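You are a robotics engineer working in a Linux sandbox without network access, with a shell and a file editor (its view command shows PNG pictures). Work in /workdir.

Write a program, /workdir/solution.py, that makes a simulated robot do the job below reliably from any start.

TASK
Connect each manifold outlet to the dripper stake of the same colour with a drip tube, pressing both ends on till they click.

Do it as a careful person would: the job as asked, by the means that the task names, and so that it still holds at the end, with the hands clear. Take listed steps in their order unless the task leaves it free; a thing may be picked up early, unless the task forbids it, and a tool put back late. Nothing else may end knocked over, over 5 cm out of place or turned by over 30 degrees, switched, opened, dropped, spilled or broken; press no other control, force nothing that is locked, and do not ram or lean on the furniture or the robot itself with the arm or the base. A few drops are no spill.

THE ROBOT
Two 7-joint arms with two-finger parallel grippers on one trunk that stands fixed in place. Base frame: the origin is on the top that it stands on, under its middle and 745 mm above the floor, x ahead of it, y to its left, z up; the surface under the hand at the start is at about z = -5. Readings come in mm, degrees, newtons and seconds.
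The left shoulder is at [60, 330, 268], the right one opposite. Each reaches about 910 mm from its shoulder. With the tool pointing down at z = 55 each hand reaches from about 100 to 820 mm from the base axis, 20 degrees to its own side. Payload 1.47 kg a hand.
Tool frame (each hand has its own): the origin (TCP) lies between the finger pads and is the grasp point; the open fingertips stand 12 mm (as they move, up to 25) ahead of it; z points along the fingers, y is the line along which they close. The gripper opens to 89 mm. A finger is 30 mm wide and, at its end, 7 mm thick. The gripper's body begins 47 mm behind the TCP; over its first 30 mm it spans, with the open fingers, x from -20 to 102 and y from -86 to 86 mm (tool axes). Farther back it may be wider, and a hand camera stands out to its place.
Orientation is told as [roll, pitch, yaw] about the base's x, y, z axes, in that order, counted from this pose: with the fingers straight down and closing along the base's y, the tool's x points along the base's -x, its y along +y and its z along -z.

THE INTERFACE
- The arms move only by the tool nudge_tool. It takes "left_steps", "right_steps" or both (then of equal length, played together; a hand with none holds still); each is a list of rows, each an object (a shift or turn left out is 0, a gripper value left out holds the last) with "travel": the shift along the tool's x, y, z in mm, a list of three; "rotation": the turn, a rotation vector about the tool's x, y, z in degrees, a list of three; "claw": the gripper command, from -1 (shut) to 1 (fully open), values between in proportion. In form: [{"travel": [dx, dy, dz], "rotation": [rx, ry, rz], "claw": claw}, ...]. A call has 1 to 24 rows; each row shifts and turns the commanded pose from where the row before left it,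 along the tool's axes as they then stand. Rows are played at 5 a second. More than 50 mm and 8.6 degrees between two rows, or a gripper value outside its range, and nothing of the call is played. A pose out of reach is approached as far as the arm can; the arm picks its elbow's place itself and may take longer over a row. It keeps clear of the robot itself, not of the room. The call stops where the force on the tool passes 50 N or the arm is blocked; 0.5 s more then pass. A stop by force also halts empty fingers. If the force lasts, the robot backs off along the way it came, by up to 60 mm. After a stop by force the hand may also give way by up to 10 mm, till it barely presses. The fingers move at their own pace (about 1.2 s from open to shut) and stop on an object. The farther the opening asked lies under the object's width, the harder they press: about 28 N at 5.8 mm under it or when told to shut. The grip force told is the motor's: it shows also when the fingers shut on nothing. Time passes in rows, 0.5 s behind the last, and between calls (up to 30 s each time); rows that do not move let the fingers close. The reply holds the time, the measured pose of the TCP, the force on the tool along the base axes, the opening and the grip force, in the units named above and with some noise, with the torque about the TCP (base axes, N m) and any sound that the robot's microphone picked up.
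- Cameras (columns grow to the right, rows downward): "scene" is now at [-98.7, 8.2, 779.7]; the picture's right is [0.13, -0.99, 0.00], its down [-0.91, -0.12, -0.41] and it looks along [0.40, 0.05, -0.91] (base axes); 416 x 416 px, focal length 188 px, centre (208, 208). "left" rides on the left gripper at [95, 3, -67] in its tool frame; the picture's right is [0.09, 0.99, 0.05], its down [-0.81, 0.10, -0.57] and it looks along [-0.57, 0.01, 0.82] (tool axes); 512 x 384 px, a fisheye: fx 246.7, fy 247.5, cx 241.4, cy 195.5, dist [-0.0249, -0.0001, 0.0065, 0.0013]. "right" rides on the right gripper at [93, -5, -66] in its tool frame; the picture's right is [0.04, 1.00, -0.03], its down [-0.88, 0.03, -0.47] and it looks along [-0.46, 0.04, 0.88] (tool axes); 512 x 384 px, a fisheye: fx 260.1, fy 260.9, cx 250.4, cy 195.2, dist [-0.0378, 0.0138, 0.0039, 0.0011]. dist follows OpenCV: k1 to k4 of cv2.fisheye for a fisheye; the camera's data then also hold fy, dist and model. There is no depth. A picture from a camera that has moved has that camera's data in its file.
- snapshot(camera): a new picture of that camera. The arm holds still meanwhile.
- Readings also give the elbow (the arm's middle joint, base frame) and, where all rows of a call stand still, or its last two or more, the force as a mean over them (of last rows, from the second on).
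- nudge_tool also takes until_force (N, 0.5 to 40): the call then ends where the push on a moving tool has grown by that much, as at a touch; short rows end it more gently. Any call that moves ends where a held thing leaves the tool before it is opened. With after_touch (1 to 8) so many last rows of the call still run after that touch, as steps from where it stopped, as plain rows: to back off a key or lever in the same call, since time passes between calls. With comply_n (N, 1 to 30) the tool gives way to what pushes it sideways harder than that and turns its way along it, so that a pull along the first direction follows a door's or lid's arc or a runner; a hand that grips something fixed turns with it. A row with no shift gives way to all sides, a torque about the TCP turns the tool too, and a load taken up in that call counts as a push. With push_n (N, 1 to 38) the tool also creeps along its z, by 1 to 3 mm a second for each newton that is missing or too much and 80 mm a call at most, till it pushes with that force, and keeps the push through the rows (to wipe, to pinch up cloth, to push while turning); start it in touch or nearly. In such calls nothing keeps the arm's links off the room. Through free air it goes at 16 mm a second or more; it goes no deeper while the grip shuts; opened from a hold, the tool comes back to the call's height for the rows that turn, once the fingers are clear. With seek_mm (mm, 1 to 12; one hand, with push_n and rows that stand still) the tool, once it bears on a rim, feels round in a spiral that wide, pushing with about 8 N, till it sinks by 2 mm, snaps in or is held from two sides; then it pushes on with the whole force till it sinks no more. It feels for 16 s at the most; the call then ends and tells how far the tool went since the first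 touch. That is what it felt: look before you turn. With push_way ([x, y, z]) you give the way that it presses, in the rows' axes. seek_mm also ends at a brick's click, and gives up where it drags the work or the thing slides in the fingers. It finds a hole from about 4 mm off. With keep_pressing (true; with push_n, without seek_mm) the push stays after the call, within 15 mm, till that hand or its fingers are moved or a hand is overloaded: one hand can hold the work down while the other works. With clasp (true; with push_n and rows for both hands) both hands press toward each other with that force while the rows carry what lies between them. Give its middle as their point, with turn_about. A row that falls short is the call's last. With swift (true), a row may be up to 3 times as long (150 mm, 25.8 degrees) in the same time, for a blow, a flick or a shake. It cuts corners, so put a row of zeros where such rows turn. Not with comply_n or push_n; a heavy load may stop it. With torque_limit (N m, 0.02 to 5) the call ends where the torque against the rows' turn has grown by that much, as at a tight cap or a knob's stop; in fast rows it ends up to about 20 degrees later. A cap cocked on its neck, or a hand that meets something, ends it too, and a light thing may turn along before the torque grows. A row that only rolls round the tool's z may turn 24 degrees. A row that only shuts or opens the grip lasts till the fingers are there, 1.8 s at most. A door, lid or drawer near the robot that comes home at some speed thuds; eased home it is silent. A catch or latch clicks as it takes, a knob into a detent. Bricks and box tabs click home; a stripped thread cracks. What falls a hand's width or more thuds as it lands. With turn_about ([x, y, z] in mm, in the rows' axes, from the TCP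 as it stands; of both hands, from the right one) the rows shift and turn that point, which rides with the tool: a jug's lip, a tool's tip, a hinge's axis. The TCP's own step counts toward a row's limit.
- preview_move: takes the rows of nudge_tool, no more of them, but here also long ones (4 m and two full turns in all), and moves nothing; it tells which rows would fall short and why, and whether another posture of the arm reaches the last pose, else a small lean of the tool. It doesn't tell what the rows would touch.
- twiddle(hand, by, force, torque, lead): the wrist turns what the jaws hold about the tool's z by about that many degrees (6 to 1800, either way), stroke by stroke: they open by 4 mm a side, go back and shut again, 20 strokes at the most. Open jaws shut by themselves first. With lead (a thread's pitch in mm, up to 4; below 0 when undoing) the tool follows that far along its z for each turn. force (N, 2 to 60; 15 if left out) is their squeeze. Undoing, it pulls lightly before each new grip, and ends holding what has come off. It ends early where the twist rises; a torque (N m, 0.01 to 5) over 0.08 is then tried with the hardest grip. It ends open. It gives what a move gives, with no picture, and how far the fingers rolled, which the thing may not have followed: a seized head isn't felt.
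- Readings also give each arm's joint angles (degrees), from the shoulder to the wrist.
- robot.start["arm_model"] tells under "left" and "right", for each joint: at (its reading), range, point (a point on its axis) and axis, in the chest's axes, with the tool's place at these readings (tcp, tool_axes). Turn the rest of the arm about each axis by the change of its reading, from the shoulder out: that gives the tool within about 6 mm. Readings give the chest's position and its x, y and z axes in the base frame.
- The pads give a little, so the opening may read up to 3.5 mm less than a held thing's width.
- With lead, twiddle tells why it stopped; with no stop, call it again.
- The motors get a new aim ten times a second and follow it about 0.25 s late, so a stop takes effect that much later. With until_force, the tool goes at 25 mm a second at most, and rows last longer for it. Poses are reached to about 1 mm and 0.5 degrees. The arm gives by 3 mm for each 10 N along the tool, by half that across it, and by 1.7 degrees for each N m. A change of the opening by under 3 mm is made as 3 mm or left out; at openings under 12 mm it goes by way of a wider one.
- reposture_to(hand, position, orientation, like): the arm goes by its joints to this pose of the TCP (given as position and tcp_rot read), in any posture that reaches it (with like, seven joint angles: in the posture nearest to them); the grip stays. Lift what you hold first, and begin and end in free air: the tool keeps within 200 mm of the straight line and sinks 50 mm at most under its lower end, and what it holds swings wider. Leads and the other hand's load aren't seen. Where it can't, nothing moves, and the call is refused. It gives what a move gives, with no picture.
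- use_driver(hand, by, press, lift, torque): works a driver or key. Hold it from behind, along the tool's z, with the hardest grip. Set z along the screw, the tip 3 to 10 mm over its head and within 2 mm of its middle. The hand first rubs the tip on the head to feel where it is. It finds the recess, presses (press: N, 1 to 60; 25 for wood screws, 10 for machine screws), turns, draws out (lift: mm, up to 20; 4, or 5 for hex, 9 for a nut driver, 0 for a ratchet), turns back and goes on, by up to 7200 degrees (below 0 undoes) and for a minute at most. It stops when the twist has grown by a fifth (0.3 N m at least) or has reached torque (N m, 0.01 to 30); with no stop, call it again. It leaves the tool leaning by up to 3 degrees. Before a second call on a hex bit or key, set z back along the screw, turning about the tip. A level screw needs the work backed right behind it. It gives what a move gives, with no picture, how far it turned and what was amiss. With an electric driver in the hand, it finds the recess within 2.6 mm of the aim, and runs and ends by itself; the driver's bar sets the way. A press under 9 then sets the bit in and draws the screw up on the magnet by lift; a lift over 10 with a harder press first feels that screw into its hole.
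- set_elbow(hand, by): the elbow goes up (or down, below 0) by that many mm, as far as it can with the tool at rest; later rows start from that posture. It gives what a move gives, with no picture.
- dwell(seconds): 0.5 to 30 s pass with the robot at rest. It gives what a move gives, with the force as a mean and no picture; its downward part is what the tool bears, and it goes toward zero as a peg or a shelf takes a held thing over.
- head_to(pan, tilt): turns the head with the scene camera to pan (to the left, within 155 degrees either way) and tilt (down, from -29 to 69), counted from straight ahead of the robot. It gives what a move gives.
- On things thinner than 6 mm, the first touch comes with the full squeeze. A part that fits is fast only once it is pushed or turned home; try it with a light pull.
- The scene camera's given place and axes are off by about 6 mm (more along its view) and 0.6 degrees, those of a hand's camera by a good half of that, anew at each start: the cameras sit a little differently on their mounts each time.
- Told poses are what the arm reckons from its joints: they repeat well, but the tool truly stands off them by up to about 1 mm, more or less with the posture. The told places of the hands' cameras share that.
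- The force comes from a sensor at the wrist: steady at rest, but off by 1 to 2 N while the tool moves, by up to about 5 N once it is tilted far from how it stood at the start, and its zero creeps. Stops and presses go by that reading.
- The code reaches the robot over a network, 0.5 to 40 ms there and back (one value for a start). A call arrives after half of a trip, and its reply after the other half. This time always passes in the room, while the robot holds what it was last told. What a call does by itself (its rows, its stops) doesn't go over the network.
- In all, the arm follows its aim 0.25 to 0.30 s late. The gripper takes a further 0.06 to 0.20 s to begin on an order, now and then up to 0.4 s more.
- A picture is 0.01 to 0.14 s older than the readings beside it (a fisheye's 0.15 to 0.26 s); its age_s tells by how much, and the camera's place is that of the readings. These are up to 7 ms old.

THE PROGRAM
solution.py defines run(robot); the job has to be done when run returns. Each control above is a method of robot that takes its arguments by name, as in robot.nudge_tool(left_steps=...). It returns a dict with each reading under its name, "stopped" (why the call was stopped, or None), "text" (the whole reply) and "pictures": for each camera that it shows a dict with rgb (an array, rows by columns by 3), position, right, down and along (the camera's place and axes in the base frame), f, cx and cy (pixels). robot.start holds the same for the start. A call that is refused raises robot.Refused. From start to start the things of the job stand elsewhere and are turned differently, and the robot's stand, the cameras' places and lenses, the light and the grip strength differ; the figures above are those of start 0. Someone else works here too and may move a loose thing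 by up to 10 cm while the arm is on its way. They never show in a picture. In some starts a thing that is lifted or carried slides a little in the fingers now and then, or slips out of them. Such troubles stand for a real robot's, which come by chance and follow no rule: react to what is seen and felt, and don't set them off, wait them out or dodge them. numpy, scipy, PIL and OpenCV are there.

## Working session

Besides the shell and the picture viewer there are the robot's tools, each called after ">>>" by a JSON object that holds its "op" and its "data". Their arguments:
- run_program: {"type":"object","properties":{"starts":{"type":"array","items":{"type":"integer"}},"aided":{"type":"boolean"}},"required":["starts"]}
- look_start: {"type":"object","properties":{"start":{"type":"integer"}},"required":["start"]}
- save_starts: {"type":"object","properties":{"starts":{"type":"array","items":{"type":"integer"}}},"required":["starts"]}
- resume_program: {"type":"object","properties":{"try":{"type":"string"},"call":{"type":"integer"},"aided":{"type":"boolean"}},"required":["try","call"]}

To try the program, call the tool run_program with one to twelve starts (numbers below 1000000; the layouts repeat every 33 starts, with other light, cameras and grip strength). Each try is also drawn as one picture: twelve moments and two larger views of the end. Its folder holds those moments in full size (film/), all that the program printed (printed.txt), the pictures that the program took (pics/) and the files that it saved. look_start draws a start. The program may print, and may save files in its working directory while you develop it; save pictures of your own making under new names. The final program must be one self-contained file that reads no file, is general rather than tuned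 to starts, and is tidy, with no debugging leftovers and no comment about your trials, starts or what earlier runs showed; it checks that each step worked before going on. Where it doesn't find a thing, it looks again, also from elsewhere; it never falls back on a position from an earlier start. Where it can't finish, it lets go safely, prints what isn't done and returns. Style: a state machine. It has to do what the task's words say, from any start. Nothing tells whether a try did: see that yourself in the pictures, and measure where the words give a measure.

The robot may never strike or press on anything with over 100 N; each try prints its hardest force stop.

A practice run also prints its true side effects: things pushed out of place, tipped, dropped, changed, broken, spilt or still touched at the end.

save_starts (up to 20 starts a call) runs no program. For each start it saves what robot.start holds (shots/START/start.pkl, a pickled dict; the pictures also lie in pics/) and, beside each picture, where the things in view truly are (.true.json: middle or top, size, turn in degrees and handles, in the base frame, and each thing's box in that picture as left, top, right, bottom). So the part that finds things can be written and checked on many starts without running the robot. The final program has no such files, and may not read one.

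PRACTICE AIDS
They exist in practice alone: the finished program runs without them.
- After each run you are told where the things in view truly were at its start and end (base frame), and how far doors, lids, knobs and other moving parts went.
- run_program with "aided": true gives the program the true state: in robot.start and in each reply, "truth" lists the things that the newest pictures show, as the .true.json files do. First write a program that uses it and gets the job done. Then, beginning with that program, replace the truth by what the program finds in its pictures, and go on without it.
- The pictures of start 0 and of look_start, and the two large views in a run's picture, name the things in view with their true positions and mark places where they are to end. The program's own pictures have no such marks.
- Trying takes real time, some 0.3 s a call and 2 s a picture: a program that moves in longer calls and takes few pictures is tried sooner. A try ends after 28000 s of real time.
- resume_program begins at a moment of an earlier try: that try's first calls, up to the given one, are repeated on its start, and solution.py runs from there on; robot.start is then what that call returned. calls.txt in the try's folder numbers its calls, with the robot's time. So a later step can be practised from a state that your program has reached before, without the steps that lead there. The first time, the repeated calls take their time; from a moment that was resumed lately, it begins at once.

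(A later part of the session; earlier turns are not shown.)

```bash
cd /workdir && ls && wc -l src/*.py dev.py && cat build.sh && cat src/a_geometry.py && cat src/b_vision.py
```

```text
__pycache__
build.sh
cal14.pkl
dev.py
e1.py
e10.py
e2.py
e3.py
e4.py
e5.py
e6.py
e7.py
e8.py
e9.py
ed.py
held23.pkl
last.sh
lib0.py
mont.py
off.py
pics
runs
shots
show.py
solution.py
src
src_v1
start0
t1.py
t2.py
t3.py
t4.py
t5.py
t6.py
t7.py
t8.py
t9.py
tail.py
v
  110 src/a_geometry.py
  267 src/b_vision.py
  153 src/c_connectors.py
  140 src/d_arms.py
   91 src/e_grips.py
  471 src/f_job.py
   44 dev.py
 1276 total
#!/bin/bash
cd /workdir; cat src/*.py "$@" dev.py > solution.py; python3 -m py_compile solution.py && wc -l solution.py
"""Connects each manifold outlet to the dripper stake of its colour with a drip tube.

One hand lifts a tube so that its far connector hangs mouth down, and the other hand takes
that connector. The first hand lets go and takes the end that now hangs. Both connectors are
set on their barbs and pressed till they snap. Lengths are in mm, angles in degrees.
"""
from collections import Counter, namedtuple
from dataclasses import dataclass, field
from itertools import combinations, product

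import cv2
import numpy as np
from scipy import ndimage
from scipy.optimize import least_squares, linear_sum_assignment
from scipy.spatial.transform import Rotation

HANDS = ("left", "right")
SIDE = {"left": 1, "right": -1}
OTHER = {"left": "right", "right": "left"}
SHOULDER = {hand: np.array([60.0, 330.0 * SIDE[hand], 268.0]) for hand in HANDS}
FEET = np.array([(60.0, 330.0, 60.0), (60.0, -330.0, 60.0), (0.0, 0.0, 52.0)])     # x, y, radius
UP = np.array([0.0, 0.0, 1.0])
FINGERTIP = 24.0                        # ahead of the TCP, with the jaws nearly shut


# ---------------------------------------------------------------- geometry

# yaw is the heading of the hand camera's side, counted on past 180 as the wrist is wound.
Pose = namedtuple("Pose", "p R yaw")


def norm(v):
    return np.linalg.norm(v, axis=-1)


def unit(v):
    v = np.asarray(v, float)
    return v / np.maximum(norm(v), 1e-9)[..., None]


def wrap(angle):
    return (angle + 180.0) % 360.0 - 180.0


def toward(angle):
    t = np.radians(angle)
    return np.stack([np.cos(t), np.sin(t), 0.0 * t], axis=-1)


def heading(v):
    return float(np.degrees(np.arctan2(v[1], v[0])))


def angle_between(a, b):
    return float(np.degrees(np.arccos(np.clip(unit(a) @ unit(b), -1.0, 1.0))))


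def turn(vector):
    return Rotation.from_rotvec(vector, degrees=True).as_matrix()


def turn_vector(R):
    return Rotation.from_matrix(R).as_rotvec(degrees=True)


def at_height(p, z):
    return np.array([p[0], p[1], z])


def tool_axes(yaw, lean=0.0, way=-UP):
    """Axes of a tool that points along `way`, then leans its wrist to the camera's side."""
    z = unit(way)
    x = unit(toward(yaw) - z * (z @ toward(yaw)))
    return np.column_stack([x, np.cross(z, x), z]) @ turn([0.0, -lean, 0.0])


def tool_pose(place, yaw, lean=0.0, way=-UP, point=(0.0, 0.0, 0.0)):
    """The pose that brings `point` of the tool to `place`."""
    R = tool_axes(yaw, lean, way)
    return Pose(np.asarray(place, float) - R @ point, R, yaw)


def shifted(pose, by):
    return pose._replace(p=pose.p + by)


def yaw_and_swing(R, near):
    """Splits an orientation into a yaw close to `near` and the tilt that remains."""
    axis = unit(np.cross(R[:, 2], -UP))
    upright = turn(axis * angle_between(R[:, 2], -UP)) @ R
    return near + wrap(heading(upright[:, 0]) - near), turn_vector(upright.T @ R)


def between(a, b, t):
    """The pose a share t of the way from a to b; the yaw goes the way that the wrist allows."""
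    (yaw_a, swing_a), (yaw_b, swing_b) = yaw_and_swing(a.R, a.yaw), yaw_and_swing(b.R, b.yaw)
    yaw = yaw_a + t * (yaw_b - yaw_a)
    R = tool_axes(yaw) @ turn(swing_a + t * (swing_b - swing_a))
    return Pose(a.p + t * (b.p - a.p), R, yaw)


def turn_needed(a, b):
    (yaw_a, swing_a), (yaw_b, swing_b) = yaw_and_swing(a.R, a.yaw), yaw_and_swing(b.R, b.yaw)
    return abs(yaw_b - yaw_a) + norm(swing_b - swing_a)


def row_between(a, b):
    return {"travel": (a.R.T @ (b.p - a.p)).tolist(), "rotation": turn_vector(a.R.T @ b.R).tolist()}


# ---------------------------------------------------------------- pictures

class View:
    """A hand camera's picture. `mounting` is how that camera sits off its told place."""

    def __init__(self, picture, mounting, tool, opening):
        self.rgb = cv2.GaussianBlur(np.asarray(picture["rgb"], np.float32), (0, 0), 0.6)
        self.told_p = np.array(picture["position"], float)
        self.told_R = np.column_stack([picture["right"], picture["down"], picture["along"]])
        self.focal = np.array([picture["f"], picture["fy"]])
        self.centre = np.array([picture["cx"], picture["cy"]])
        self.lens = np.r_[picture["dist"][::-1], 1.0]
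        self.mounting, self.tool, self.opening = mounting, tool, opening
        self.remount()

    def remount(self):
        self.p = self.told_p + self.told_R @ self.mounting[:3]
        self.R = self.told_R @ turn(self.mounting[3:])

    def project(self, points):
        q = (points - self.p) @ self.R
        off_axis = np.arctan2(norm(q[..., :2]), q[..., 2])
        bent = off_axis * np.polyval(self.lens, np.minimum(off_axis, 1.3) ** 2)
        return unit(q[..., :2]) * bent[..., None] * self.focal + self.centre

    def rays(self, pixels):
        m = (pixels - self.centre) / self.focal
        off_axis = bent = norm(m)[..., None]
        for _ in range(8):
            off_axis = bent / np.polyval(self.lens, off_axis ** 2)
        return np.concatenate([unit(m) * np.sin(off_axis), np.cos(off_axis)], axis=-1) @ self.R.T

    def pixels_per_mm(self, point):
        return self.focal[0] / norm(point - self.p)

    def shows(self, points):
        """Whether the points lie in the picture and not behind the camera's own gripper."""
        pixels = self.project(points)
        size = np.array(self.rgb.shape[1::-1])
        shown = np.all((pixels > 2) & (pixels < size - 3), axis=-1)
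        shown &= norm(pixels - self.centre) < 0.5 * size[0]
        eye, q = (self.p - self.tool.p) @ self.tool.R, (points - self.tool.p) @ self.tool.R
        for x in (17.0, 0.0, -17.0):
            share = (eye[0] - x) / np.maximum(eye[0] - q[..., 0], 1e-6)
            cut = eye + share[..., None] * (q - eye)
            out, z = np.abs(cut[..., 1]) - self.opening / 2, cut[..., 2]
            finger = (z < FINGERTIP + 3) & (out > -3) & (out < 18)
            linkage = (z < -10) & (out > -8) & (out < 60)
            shown &= ~((share < 1) & (finger | linkage | (z < -48)))
        return shown

    def at(self, image, points):
        return sample(image, self.project(points))


def sample(image, pixels):
    """Bilinear values of an image at an array of (column, row) places."""
    flat = np.asarray(pixels, np.float32).reshape(-1, 2)
    padded = np.vstack([flat, np.zeros((1024 - len(flat) % 1024, 2), np.float32)])
    values = cv2.remap(image, padded.reshape(-1, 1024, 2), None, cv2.INTER_LINEAR)
    return values.reshape(len(padded), -1)[:len(flat)].reshape(np.shape(pixels)[:-1] + image.shape[2:])


def ramp(value, low, high):
    return np.clip((value - low) / (high - low), 0.0, 1.0)


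def chroma(rgb):
    return (rgb + 4.0) / (rgb + 4.0).sum(axis=-1, keepdims=True)


def level_grid(centre, half, pitch, z):
    ticks = np.arange(-half, half + 0.1, pitch)
    x, y = np.meshgrid(centre[0] + ticks, centre[1] + ticks)
    return np.stack([x, y, np.full_like(x, z)], axis=-1)


Outline = namedtuple("Outline", "radial axial pixels normals")


def cylinder_outline(view, centre, axis, radius, half):
    """Points on a cylinder's outline, as offsets from its middle and as pixels with normals."""
    to_eye = view.p - centre
    facing = to_eye - (to_eye @ axis) * axis
    grazing = np.arccos(min(1.0, radius / max(norm(facing), 1e-6)))
    around = np.radians(np.arange(-172.5, 180.0, 15.0))
    spots = []
    for end in (-1, 1):
        face_shown = end * (to_eye @ axis) > half
        spots += [(phi, end) for phi in around if (abs(phi) > grazing) == face_shown]
    if 2 * half * norm(facing) / norm(to_eye) * view.pixels_per_mm(centre) > 4:
        spots += list(product((-grazing, grazing), np.linspace(-0.8, 0.8, round(half * 0.7))))
    phi, axial = np.array(spots).T
    radial = np.outer(np.cos(phi), unit(facing)) + np.outer(np.sin(phi), np.cross(axis, unit(facing)))
    points = centre + radius * radial + half * np.outer(axial, axis)
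    tangents = np.where(np.abs(axial)[:, None] == 1, np.cross(axis, radial), axis)
    pixels = view.project(points)
    normals = unit((view.project(points + 0.1 * tangents) - pixels)[:, ::-1] * [1, -1])
    normals *= np.sign(np.sum(normals * (pixels - view.project(centre)), axis=1))[:, None]
    return Outline(radial, axial, pixels, normals)


def snap_to_edges(view, outline, reach, likeness):
    """Shifts outline points along their normals to where the object's colour ends."""
    offsets = np.arange(-reach - 2.5, reach + 2.6, 0.5)
    colours = sample(view.rgb, outline.pixels[:, None] + offsets[:, None] * outline.normals[:, None])
    like = likeness(colours)
    step = norm(colours[:, 6:-2] - colours[:, 2:-6])
    score = np.sqrt(step) * like[:, :-8] * (1.0 - 0.8 * like[:, 8:])
    best = 1 + np.argmax((score * np.exp(-0.3 * (offsets[4:-4] / reach) ** 2))[:, 1:-1], axis=1)
    each = np.arange(len(best))
    for _ in range(3):
        uphill = np.argmax([step[each, best + i] for i in (-1, 0, 1)], axis=0) - 1
        best = np.clip(best + uphill, 1, step.shape[1] - 2)
    before, peak, after = (step[each, best + i] for i in (-1, 0, 1))
    shift = offsets[4:-4][best] + 0.25 * (after - before) / np.maximum(2 * peak - before - after, 1e-3)
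    good = (peak >= np.maximum(before, after)) & (peak > 7) & (score[each, best] > 0.7)
    pixels = outline.pixels + shift[:, None] * outline.normals
    return Outline(outline.radial[good], outline.axial[good], pixels[good], outline.normals[good])


def edge_errors(view, edges, centre, axis, radius, half):
    points = centre + radius * edges.radial + half * np.outer(edges.axial, axis)
    return np.sum((view.project(points) - edges.pixels) * edges.normals, axis=1)


# ---------------------------------------------------------------- outlets and stakes

PAIRS = 5
COLLAR_RADIUS, COLLAR_HALF = 12.0, 6.0
OUTLET_HEIGHT, STAKE_HEIGHT = 56.0, 97.0        # collar tops over the bench, roughly
BARB = 12.0                                     # stands on each collar


def disc_rows(view, height, pitches):
    """Rows of evenly spaced, plainly coloured discs at a height, as (score, places), best first."""
    grid = level_grid(view.tool.p, 400.0, 2.0, height)
    lab = cv2.cvtColor(view.at(view.rgb, grid) / 255.0, cv2.COLOR_RGB2Lab) * np.float32([0.8, 1, 1])

    def ring(radius):
        steps = np.round(toward(np.arange(0.0, 360.0, 30.0))[:, :2] * radius / 2.0).astype(int)
        return np.array([np.roll(lab, step, axis=(0, 1)) for step in steps])

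    inner = ring(8.0)
    colour = np.median(inner, axis=0)
    disc = ramp(norm(inner - colour), 30, 12).mean(0) * ramp(norm(ring(18.0) - colour), 12, 28).mean(0) ** 2
    disc = cv2.GaussianBlur(disc * ramp(norm(colour), 35, 50) * view.shows(grid), (0, 0), 0.8)
    nearby = ndimage.maximum_filter(disc, 5)
    peaks = np.argwhere((disc == ndimage.maximum_filter(disc, 9)) & (disc > 0.15))
    rows = []
    for first, last in combinations(sorted(peaks, key=lambda peak: -peak[0]), 2):
        if pitches[0] < 2.0 * norm(last - first) / (PAIRS - 1) < pitches[1]:
            cells = tuple(np.round(np.linspace(first, last, PAIRS)).astype(int).T)
            rows.append((np.sqrt(nearby[cells]).mean(), grid[cells]))
    return sorted(rows, key=lambda row: -row[0])[:8]


def find_ports(view):
    """Rough tops of the outlets, then of the stakes, each row from left to right; or None."""
    found, best = None, 0.55
    for (score_a, outlets), (score_b, stakes) in product(disc_rows(view, OUTLET_HEIGHT - 8, (41, 59)),
                                                         disc_rows(view, STAKE_HEIGHT - 8, (62, 88))):
        parallel = angle_between(outlets[0] - outlets[-1], stakes[0] - stakes[-1]) < 15
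        apart = (stakes - outlets).mean(axis=0)[:2]
        facing = abs(heading(stakes[0] - stakes[-1]) - 90) < 45 and abs(heading(apart)) < 45
        if parallel and facing and 90 < norm(apart) < 160 and score_a * score_b > best ** 2:
            found, best = np.vstack([outlets, stakes]), np.sqrt(score_a * score_b)
    return found


def collar_colour(view, top):
    return np.median(view.at(view.rgb, top + 8.0 * toward(np.arange(0.0, 360.0, 15.0))), axis=0)


def collar_edges(view, top, colour, radius, half, reach):
    def likeness(rgb):
        return ramp(norm(chroma(rgb) - chroma(colour)), 0.2, 0.08) * ramp(norm(rgb) / norm(colour), 0.3, 0.5)

    return snap_to_edges(view, cylinder_outline(view, top - half * UP, UP, radius, half), reach, likeness)


def adjust_ports(views, tops, colours):
    """Fits the collars and the cameras' mountings to all views; returns tops and scatter (px)."""
    sizes = np.array([[COLLAR_RADIUS, COLLAR_HALF]] * 2)
    start = np.r_[np.zeros(12), sizes.ravel(), tops.ravel()]
    spread = np.r_[np.tile([3.0] * 3 + [0.4] * 3, 2), [1.0] * 4, [30.0] * tops.size]

    def unpack(x):
        for hand, mounting in zip(HANDS, x[:12].reshape(2, 6)):
            for view in views[hand]:
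                view.mounting[:] = mounting
                view.remount()
        return x[16:].reshape(-1, 3), np.repeat(x[12:16].reshape(2, 2), PAIRS, axis=0)

    def errors(x, sightings):
        places, size = unpack(x)
        parts = [(x - start) / spread]
        for view, port, edges in sightings:
            radius, half = size[port, :1], size[port, 1:]
            parts.append(edge_errors(view, edges, places[port] - half * UP, UP, radius, half))
        return np.concatenate(parts)

    x = start
    for reach in (9.0, 6.0, 4.0, 2.5, 2.0):
        places, size = unpack(x)
        sightings = []
        for hand in HANDS:
            for view in views[hand]:
                shown = np.flatnonzero(view.shows(places))
                seen = [collar_edges(view, places[i], colours[hand][i], *size[i], reach) for i in shown]
                if seen:
                    port = np.repeat(shown, [len(edges.axial) for edges in seen])
                    sightings.append((view, port, Outline(*map(np.concatenate, zip(*seen)))))
        fit = least_squares(errors, x, args=(sightings,), loss="soft_l1", f_scale=reach / 5, max_nfev=12)
        x = fit.x
    return unpack(x)[0], float(np.median(np.abs(fit.fun[len(x):])))


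def pair_by_colour(colours):
    """For each stake the outlet of its colour, and the worst mismatch among the pairs."""
    shades = [chroma(np.array(seen)) for seen in colours.values()]
    cost = np.mean([norm(shade[PAIRS:, None] - shade[None, :PAIRS]) for shade in shades], axis=0)
    stakes, outlets = linear_sum_assignment(cost)
    return outlets, cost[stakes, outlets].max()


class Bench:
    """The fixed things. u runs leftward along the stakes, v from them towards the plants."""

    # Middle and half size in u and v, and height: planter, flowers, stakes, the manifold's
    # board and pipe, the room that fitted tubes take, the plants in the corners, the fence.
    BOXES = np.array([(0, 42, 212, 70, 62), (0, 65, 185, 38, 125), (0, 0, 162, 13, 135),
                      (0, -117, 170, 30, 14), (0, -117, 148, 20, 50), (0, -60, 115, 70, 130),
                      (527, 301, 90, 90, 295), (-531, 301, 90, 90, 235), (0, 440, 700, 50, 300)])

    def __init__(self, tops):
        self.outlets, self.stakes = tops[:PAIRS], tops[PAIRS:]
        self.z = self.outlets[:, 2].mean() - OUTLET_HEIGHT
        self.origin = at_height(self.stakes.mean(axis=0), self.z)
        self.yaw = heading(self.stakes[0] - self.stakes[-1]) - 90.0
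        self.u, self.v = toward(self.yaw + 90.0), toward(self.yaw)
        self.axes = np.array([self.u, self.v, UP])

    def point(self, u, v, height):
        return self.origin + np.array([u, v, height]) @ self.axes

    def local(self, points):
        return (points - self.origin) @ self.axes.T

    def clearance(self, points):
        """Distance of the points from the things on the bench and from the robot's feet."""
        q = self.local(points)[..., None, :]
        beside = np.abs(q[..., :2] - self.BOXES[:, :2]) - self.BOXES[:, 2:4]
        out = np.concatenate([beside, q[..., 2:] - self.BOXES[:, 4:]], axis=-1)
        boxes = norm(np.maximum(out, 0.0)) + np.minimum(out.max(axis=-1), 0.0)
        feet = norm(points[..., None, :2] - FEET[:, :2]) - FEET[:, 2]
        return np.minimum(boxes.min(axis=-1), feet.min(axis=-1))

    def in_sight(self, view, points):
        """Whether points on the bench top are in the picture with nothing fixed before them."""
        slant = (view.p - points) / (view.p[2] - points[..., 2:])
        free = np.all(np.abs(self.local(points)[..., :2]) < (630, 390), axis=-1) & view.shows(points)
        for rise in (0.0, 45.0, 105.0):
            free &= self.clearance(points + rise * slant) > -6.0
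        return free
```

```bash
cd /workdir && cat src/c_connectors.py
```

```text
# ---------------------------------------------------------------- connectors

BODY_RADIUS, BODY_HALF = 8.2, 14.5              # the grey part; a black boot joins it to the tube

# mouth is the direction from the grey part's centre to its open end.
Connector = namedtuple("Connector", "centre mouth score", defaults=[1.0])


class Palette:
    """Tells connectors and tubes from wood, by how the bare bench looks in the same picture."""

    def __init__(self, view, bench):
        places = level_grid(bench.origin, 500.0, 20.0, bench.z)
        places = places[bench.in_sight(view, places)]
        self.wood = np.median(view.at(view.rgb, places) if len(places) else view.rgb.reshape(-1, 3), axis=0)

    def brightness(self, rgb):
        return rgb.sum(axis=-1) / self.wood.sum()

    def grey(self, rgb):
        bluer = np.log((rgb + 6.0) / (self.wood + 6.0)) @ np.float32([-0.6, -0.4, 1.0])
        return ramp(bluer, 0.04, 0.10) * ramp(bluer, 0.75, 0.55) * ramp(self.brightness(rgb), 0.3, 0.42)

    def black(self, rgb):
        return ramp(self.brightness(rgb), 0.7, 0.48)


def lying_connectors(view, bench, centre, half):
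    """Connectors that lie on the bench within a square: grey oblongs with a black tail."""
    palette = Palette(view, bench)
    grid = level_grid(centre, half, 2.0, bench.z + BODY_RADIUS + 2.0)
    rgb, shown = view.at(view.rgb, grid), view.shows(grid)
    black = np.float32(palette.black(rgb) * shown)
    grey = np.float32(palette.grey(rgb) * shown) * (1 - black)
    tail = ndimage.maximum_filter(black, 3)
    steep = norm(view.p - grid) < 1.5 * (view.p[2] - bench.z)
    cells = np.argwhere((cv2.blur(grey, (5, 5)) > 0.5) & steep)
    cells = cells[bench.in_sight(view, grid[tuple(cells.T)])]
    mouths = toward(np.arange(0.0, 360.0, 10.0))

    def share(image, along, across):
        a, b = np.array(list(product(along, across))).T
        offsets = a[:, None] * mouths[:, None, :2] + b[:, None] * np.cross(UP, mouths)[:, None, :2]
        return sample(image, cells[:, None, None, ::-1] + offsets / 2.0).mean(axis=-1)

    def flanks(image, along, across):
        left, right = share(image, along, [across]), share(image, along, [-across])
        return 0.7 * np.minimum(left, right) + 0.3 * np.maximum(left, right)

    score = share(grey, (-12, -6, 0, 6, 12), (-5.5, 0, 5.5)) ** 2 * (1 - flanks(grey, (-10, 0, 10), 14))
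    score *= (1 - 0.7 * share(grey, (21,), (-4, 4))) * share(tail, (-19, -24, -29, -34), (0,))
    score *= 1 - flanks(black + grey, (-24, -32, -40), 11)
    places, best, found = grid[tuple(cells.T)], score.max(axis=1), []
    for i in np.argsort(-best)[:np.sum(best > 0.55)]:
        if all(norm(places[i] - other.centre) > 14.0 for other in found):
            near = norm(places - places[i]) < 7.0
            weight = np.maximum(score[near] - 0.8 * best[i], 0.0)
            place = np.average(places[near], axis=0, weights=weight.sum(axis=1))
            found.append(Connector(place, unit(weight.sum(axis=0) @ mouths), float(best[i])))
    return found


def colour_gap(a, b):
    """How unlike two colours are; a change of hue counts for more than one of shade."""
    ratio = np.log((a + 10.0) / (b + 10.0))
    shade = ratio.mean(axis=-1, keepdims=True)
    return np.hypot(shade[..., 0], 3.0 * norm(ratio - shade))


def connector_match(view, centres, mouths, slack):
    """How well a picture shows a connector in each of these poses, to within `slack`; 0 to 1."""
    to_eye = view.p - centres
    aside = unit(np.cross(mouths, to_eye))
    front = np.cross(aside, mouths) * -np.sign(np.sum(to_eye * mouths, axis=-1, keepdims=True))

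    def colours(along, across, radius=0.0):
        spots = [[centres + a * mouths + b * aside + np.sqrt(max(radius ** 2 - b ** 2, 0.0)) * front
                  for b in across] for a in along]
        return view.at(view.rgb, np.array(spots))

    def edge(inside, outside):
        gap = colour_gap(inside, outside)
        return (gap ** 2 / (gap ** 2 + 0.22 ** 2)).mean(axis=(0, 1))

    along, sides = (-10.0, -3.5, 3.5, 10.0), np.array([-1.0, 1.0])
    body = colours(along, sides * (BODY_RADIUS - slack), BODY_RADIUS)
    flanks = edge(body, colours(along, sides * (BODY_RADIUS + slack)))
    plain = ramp(colour_gap(body[1:], body[:-1]).mean(axis=(0, 1)), 0.45, 0.08)
    lip = colours((BODY_HALF - slack - 6.0, BODY_HALF - slack, BODY_HALF + slack), (-4.0, 4.0), BODY_RADIUS)
    end = edge(lip[1:2], lip[2:]) * (1.0 - edge(lip[:1], lip[1:2]))
    tail = colours((-19.0, -25.0, -31.0), (-7.5, 0.0, 7.5)).sum(axis=-1)
    black = ramp(tail[:, 1] / (tail[:, ::2].min(axis=1) + 1.0), 1.0, 0.55).mean(axis=0)
    return flanks ** 2 * plain * (0.25 + 0.75 * end) * (0.25 + 0.75 * black)


def connector_edges(view, centre, mouth):
    aside = unit(np.cross(centre - view.p, mouth))
    own = view.at(view.rgb, np.array([centre + a * mouth + b * aside for a, b in product((0, 9), (-5, 0, 5))]))

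    def likeness(rgb):
        return 0.3 + 0.7 * ramp(colour_gap(rgb[..., None, :], own).min(axis=-1), 0.5, 0.15)

    outline = cylinder_outline(view, centre, mouth, BODY_RADIUS, BODY_HALF)
    return snap_to_edges(view, outline, round(2.0 * view.pixels_per_mm(centre) + 0.3), likeness)


def polish_connector(views, centre, mouth):
    """Lays a nearly right pose on the edges in the views."""
    def errors(x, sightings):
        R = turn(x[3:6])
        parts = [edge_errors(view, edges._replace(radial=edges.radial @ R.T), centre + x[:3], R @ mouth,
                             BODY_RADIUS + x[6], BODY_HALF + x[7]) for view, edges in zip(views, sightings)]
        return np.concatenate([x / ([4.0] * 3 + [10.0] * 3 + [0.4, 0.7])] + parts)

    for _ in range(3):
        sightings = [connector_edges(view, centre, mouth) for view in views]
        x = least_squares(errors, np.zeros(8), args=(sightings,), loss="cauchy", f_scale=0.7).x
        centre, mouth = centre + x[:3], turn(x[3:6]) @ mouth
    return centre, mouth


def fit_connector(views, guess, spread):
    """Closes in on the pose that matches all views; its score is that of the worst view."""
    draws = np.random.default_rng(0).normal(size=(700, 6))
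    mean, scatter = np.r_[guess.centre, 20.0 * guess.mouth], spread * np.eye(6)
    for slack in np.linspace(3.0, 2.0, 6):
        poses = mean + np.vstack([draws, -draws]) @ scatter.T
        match = np.prod([connector_match(view, poses[:, :3], unit(poses[:, 3:]), slack) for view in views], axis=0)
        best = poses[np.argsort(-match)[:60]]
        mean, scatter = best.mean(axis=0), np.linalg.cholesky(2.0 * np.cov(best.T) + 0.1 * np.eye(6))
    centre, mouth = polish_connector(views, mean[:3], unit(mean[3:]))
    return Connector(centre, mouth, min(float(connector_match(view, centre, mouth, 2.5)) for view in views))


def hanging_connector(views, near):
    """The best match for a connector that hangs mouth down close to a place."""
    ticks = np.arange(-84.0, 85.0, 3.5)
    places = near + np.stack(np.meshgrid(ticks, ticks, ticks[7:-7]), axis=-1).reshape(-1, 3)
    blob = np.ones(len(places))
    for view in views:
        aside = unit(np.cross(UP, view.p - near))
        ring = toward(np.arange(-120.0, 121.0, 60.0))[:, :2] @ [unit(np.cross(aside, view.p - near)), aside]
        middle = view.at(view.rgb, places)
        inside = colour_gap(view.at(view.rgb, places + 4.0 * ring[:, None]), middle)
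        outside = colour_gap(view.at(view.rgb, places + 21.0 * ring[:, None]), middle)
        blob *= ramp(outside - 1.5 * inside.mean(axis=0), -0.1, 0.3).mean(axis=0) * view.shows(places)
    places = places[np.argsort(-blob)[:1200]]
    mouths = unit([(x, y, -1.0) for x, y in product(np.linspace(-0.6, 0.6, 5), repeat=2)])
    places, mouths = np.repeat(places, len(mouths), axis=0), np.tile(mouths, (len(places), 1))
    best = np.argmax(np.prod([connector_match(view, places, mouths, 3.5) for view in views], axis=0))
    return fit_connector(views, Connector(places[best], mouths[best]), 3.0)
```

```bash
cd /workdir && cat src/d_arms.py && cat src/e_grips.py
```

```text
# ---------------------------------------------------------------- the arms

GIVE = np.array([0.6, 0.6, 0.3])        # mm that an arm yields per newton, along the tool's axes


class Trouble(Exception):
    """A step did not work."""


def claw(opening):
    return opening / 44.5 - 1.0


class Arms:
    """Moves the hands to poses in the base frame and keeps the latest readings."""

    def __init__(self, robot):
        self.robot = robot
        self.readings = robot.start
        self.sounds = Counter()
        self.mounting = {hand: np.zeros(6) for hand in HANDS}
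        self.winding = {hand: SIDE[hand] * robot.start[hand + "_joint angles"][6] for hand in HANDS}

    def take_in(self, reply):
        self.readings = reply
        self.sounds.update(sound for sound in ("snap", "click", "pop") if sound in str(reply.get("heard")))

    def pose(self, hand):
        p = np.array(self.readings[hand + "_position"], float)
        R = Rotation.from_euler("xyz", self.readings[hand + "_tcp_rot"], degrees=True).as_matrix()
        R = R @ tool_axes(180.0)
        return Pose(p, R, yaw_and_swing(R, self.winding[hand])[0])

    def load(self, hand):
        """The force (N) and the torque (N mm) on the tool."""
        return np.array([self.readings[hand + "_ft_force"], self.readings[hand + "_torque"]]) * [[1.0], [1e3]]

    def opening(self, hand):
        return self.readings[hand + "_opening"]

    def holds(self, hand):
        return 13.0 < self.opening(hand) < 20.0 and self.readings[hand + "_gripper_force"] > 10.0

    def play(self, rows, **options):
        half_way = {hand: self.pose(hand).yaw - sum(row.get("rotation", UP * 0)[2] for row in hand_rows) / 2
                    for hand, hand_rows in rows.items()}
        self.take_in(self.robot.nudge_tool(**{hand + "_steps": rows[hand] for hand in rows}, **options))
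        self.winding.update(half_way)
        return self.readings

    def rows_along(self, paths, step, turn_step=8.4):
        """Rows that take each hand through its poses, the hands keeping pace."""
        legs = {hand: list(zip([self.pose(hand)] + path, path)) for hand, path in paths.items()}
        rows = {hand: [] for hand in paths}
        for together in zip(*legs.values()):
            count = 1 + int(max(max(norm(b.p - a.p) / step, turn_needed(a, b) / turn_step)
                                for a, b in together))
            for hand, (a, b) in zip(legs, together):
                poses = [between(a, b, i / count) for i in range(count + 1)]
                rows[hand] += [row_between(*pair) for pair in zip(poses, poses[1:])]
        return rows

    def reaches(self, paths):
        rows = self.rows_along(paths, 200.0, 45.0)
        reply = self.robot.preview_move(**{hand + "_steps": rows[hand][:24] for hand in paths})
        self.why = reply["text"]
        return "every row is in reach" in reply["text"]

    def move_together(self, paths, step=45.0, opening=None, must_arrive=True):
        rows = self.rows_along(paths, step)
        if opening is not None:
            for hand_rows in rows.values():
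                hand_rows[0]["claw"] = claw(opening)
        for i in range(0, max(map(len, rows.values())), 24):
            reply = self.play({hand: hand_rows[i:i + 24] for hand, hand_rows in rows.items()})
            if reply["stopped"]:
                raise Trouble(reply["stopped"])
            if "out of reach" in reply["text"]:
                break
        for hand, path in paths.items():
            if must_arrive and not self.is_at(hand, path[-1]):
                raise Trouble(f"the {hand} hand fell short of {np.round(path[-1].p)}")

    def is_at(self, hand, pose):
        now = self.pose(hand)
        return norm(now.p - pose.p) < 8.0 and norm(turn_vector(now.R.T @ pose.R)) < 5.0

    def move(self, hand, *path, **options):
        self.move_together({hand: list(path)}, **options)

    def move_exactly(self, hand, goal):
        for _ in range(3):
            self.move(hand, goal, step=12.0)
            if norm(self.pose(hand).p - goal.p) < 0.7:
                break

    def touch_down(self, hand, depth):
        """Lowers the hand by `depth` at most, till it touches."""
        self.play(self.rows_along({hand: [shifted(self.pose(hand), -depth * UP)]}, 2.0), until_force=4.0)

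    def push(self, hand, newtons, tare, pivot):
        """A small step towards pushing straight down with that force, giving way to any other load."""
        now = self.pose(hand)
        force, torque = self.load(hand) - tare
        missing = 0.75 * (force - newtons * UP)
        missing[2] = max(missing[2], -7.0)
        moment = (torque - np.cross(pivot - now.p, force)) @ now.R[:, 1]
        tilt = np.sign(moment) * np.clip((abs(moment) - 30.0 - abs(force[2])) / 45.0, 0.0, 2.5)
        lever = (pivot - now.p) @ now.R
        travel = GIVE * (missing @ now.R) + lever - turn([0.0, tilt, 0.0]) @ lever
        self.play({hand: [{"travel": travel.tolist(), "rotation": [0.0, float(tilt), 0.0]}]})
        return (self.load(hand) - tare)[0]

    def set_jaws(self, hand, opening):
        self.play({hand: [{"claw": claw(opening)}]})

    def rest(self, seconds):
        self.take_in(self.robot.dwell(seconds=seconds))

    def reposture(self, hand, goal):
        """Goes by the joints to a pose, with the elbow up and the wrist unwound; False if it can't."""
        swing = -SIDE[hand] * heading(goal.p - SHOULDER[hand])
        like = [swing, -20.0, 0.0, 120.0, 0.0, 80.0, SIDE[hand] * goal.yaw + swing]
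        angles = Rotation.from_matrix(goal.R @ tool_axes(180.0).T).as_euler("xyz", degrees=True)
        try:
            self.take_in(self.robot.reposture_to(hand=hand, position=goal.p.tolist(),
                                                 orientation=angles.tolist(), like=like))
        except self.robot.Refused:
            return False
        self.winding[hand] = goal.yaw
        if self.readings["stopped"]:
            raise Trouble(self.readings["stopped"])
        return True

    def look(self, hand):
        self.rest(0.5)                  # a picture is older than the pose that comes with it
        picture = self.robot.snapshot(camera=hand)["pictures"][hand]
        return View(picture, self.mounting[hand], self.pose(hand), self.opening(hand))


# ---------------------------------------------------------------- grips

LEAN = 45.0                             # between the tool and a connector held for mounting
MOUNT_GRIP = Connector(np.array([8.2, 0.0, 19.5]), turn([0.0, LEAN, 0.0]) @ UP)     # in the tool's frame
CLEAR_HEIGHT = 320.0                    # of the TCP over the bench, for travelling
HANDOVER_V = 230.0                      # tubes change hands over the bare strip behind the planter

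Pick = namedtuple("Pick", "hand connector yaw lean opening merit")
ROLL = [0.87, 0.5, 80.0, 375.0]
Pair = namedtuple("Pair", "stake ends cost")
Handover = namedtuple("Handover", "pose hanging yaw")
End = namedtuple("End", "top yaw taking_yaw")       # a hand's port, and its yaw there and when taking


def gripper_points(opening):
    """Points on the gripper's hull, in the tool's frame."""
    half = opening / 2
    layers = [((-15, 0, 15), (half, half + 8), FINGERTIP), ((-15, 15), (half + 14,), 0.0),
              ((-15, 15), (half + 38,), -30.0), ((-32, 32), (20, 55), -61.0),
              ((60, 102), (15,), -47.0), ((-57, 120), (20,), -85.0), ((-57, 50), (45,), -130.0)]
    return np.array([(x, side * y, z) for xs, ys, z in layers for x, y, side in product(xs, ys, (-1, 1))])


def in_base(pose, points):
    return pose.p + points @ pose.R.T


def wound(hand, place, yaw):
    """The yaw, give or take full turns, that the wrist reaches most easily at a place."""
    ahead = heading(place - SHOULDER[hand])
    return ahead + wrap(yaw - ahead)


def pick_pose(bench, connector, yaw, lean):
    """The pose with the fingertips at the bench top on both sides of a lying connector."""
    corner = np.array([15.0 * np.sign(lean), 0.0, FINGERTIP])
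    place = connector.centre + np.sign(lean) * min(12.0, 170.0 / max(abs(lean), 1.0)) * toward(yaw)
    return tool_pose(at_height(place, bench.z), yaw, lean, point=corner)


def possible_picks(bench, connectors, tried):
    """Ways to pick up the connectors that keep the gripper clear, the most promising first."""
    picks = []
    for connector, hand, flip in product(connectors, HANDS, (0.0, 180.0)):
        yaw = wound(hand, connector.centre, heading(connector.mouth) + flip)
        others = np.array([other.centre + along * other.mouth for other in connectors
                           if other is not connector for along in (-45, -30, -15, 0, 8)]).reshape(-1, 3)
        for lean, opening in product((0.0, -18.0, 18.0, -32.0, 32.0), (38.0, 27.0)):
            pose = pick_pose(bench, connector, yaw, lean)
            hull = in_base(pose, gripper_points(opening))
            room = bench.clearance(hull).min()
            room = norm((hull[:12, None] - others)[..., :2]).min(initial=room + 6.0) - 6.0
            wrist = (in_base(pose, -250.0 * UP) - SHOULDER[hand])[:2]
            winding = abs(yaw - heading(wrist))
            merit = min(room, 16.0) + 0.4 * opening + 20.0 * connector.score - 0.25 * abs(lean)
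            merit -= 0.4 * max(0.0, 210.0 - norm(wrist)) + 0.1 * max(0.0, norm(wrist) - 520.0)
            merit -= 0.2 * max(0.0, winding - 110.0) + 1.0 * (flip == 0.0)
            merit -= 20.0 * (SIDE[hand] * bench.local(connector.centre)[0] < 0.0)
            merit -= sum(10.0 + 15.0 * (old.hand == hand and abs(old.yaw - yaw) < 30.0 and old.lean == lean)
                         for old in tried if norm(old.connector.centre - connector.centre) < 14.0)
            if room > 1.0 and winding < 172.0 and 130.0 < norm(wrist) < 780.0:
                picks.append(Pick(hand, connector, yaw, lean, opening, merit))
    return sorted(picks, key=lambda pick: -pick.merit)


def mount_pose(end, grip, height):
    """The pose that holds a connector upright, its mouth at a height over a collar."""
    lean = np.degrees(np.arctan2(grip.mouth[0], grip.mouth[2]))
    return tool_pose(end.top + height * UP, end.yaw, lean, point=grip.centre + BODY_HALF * grip.mouth)


def outlet_stances(bench, hand, top):
    """Ways for a hand to stand at an outlet, leaning towards the robot, as (cost, End), best first."""
    stances = []
    for swing in (-10.0, 10.0, -30.0, 30.0, -50.0, 50.0, -65.0, 65.0):
        yaw = bench.yaw + 180.0 + swing
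        gripper = top[:2] + np.outer((120.0, 190.0), toward(yaw)[:2])
        yaw = wound(hand, at_height(gripper[-1], 0.0), yaw)
        own, other, mast = (norm(gripper - at[:2]) for at in (SHOULDER[hand], SHOULDER[OTHER[hand]], FEET[2]))
        cost = 0.4 * abs(swing) + max(0.0, 230.0 - own[-1]) + 0.5 * max(0.0, own[-1] - 520.0)
        cost += 0.6 * max(0.0, 230.0 - other.min()) + 0.4 * max(0.0, 60.0 - mast.min())
        inward = -SIDE[hand] * (yaw - bench.yaw)
        taking = -SIDE[hand] * (np.clip(inward, 175.0, 190.0) if inward > 0 else max(inward, -140.0))
        stances.append((cost, End(top, yaw, bench.yaw + taking)))
    return sorted(stances, key=lambda stance: stance[0])


def backed_off(pose, by, aside=0.0):
    return shifted(pose, pose.R @ [0.0, aside, -by])
```

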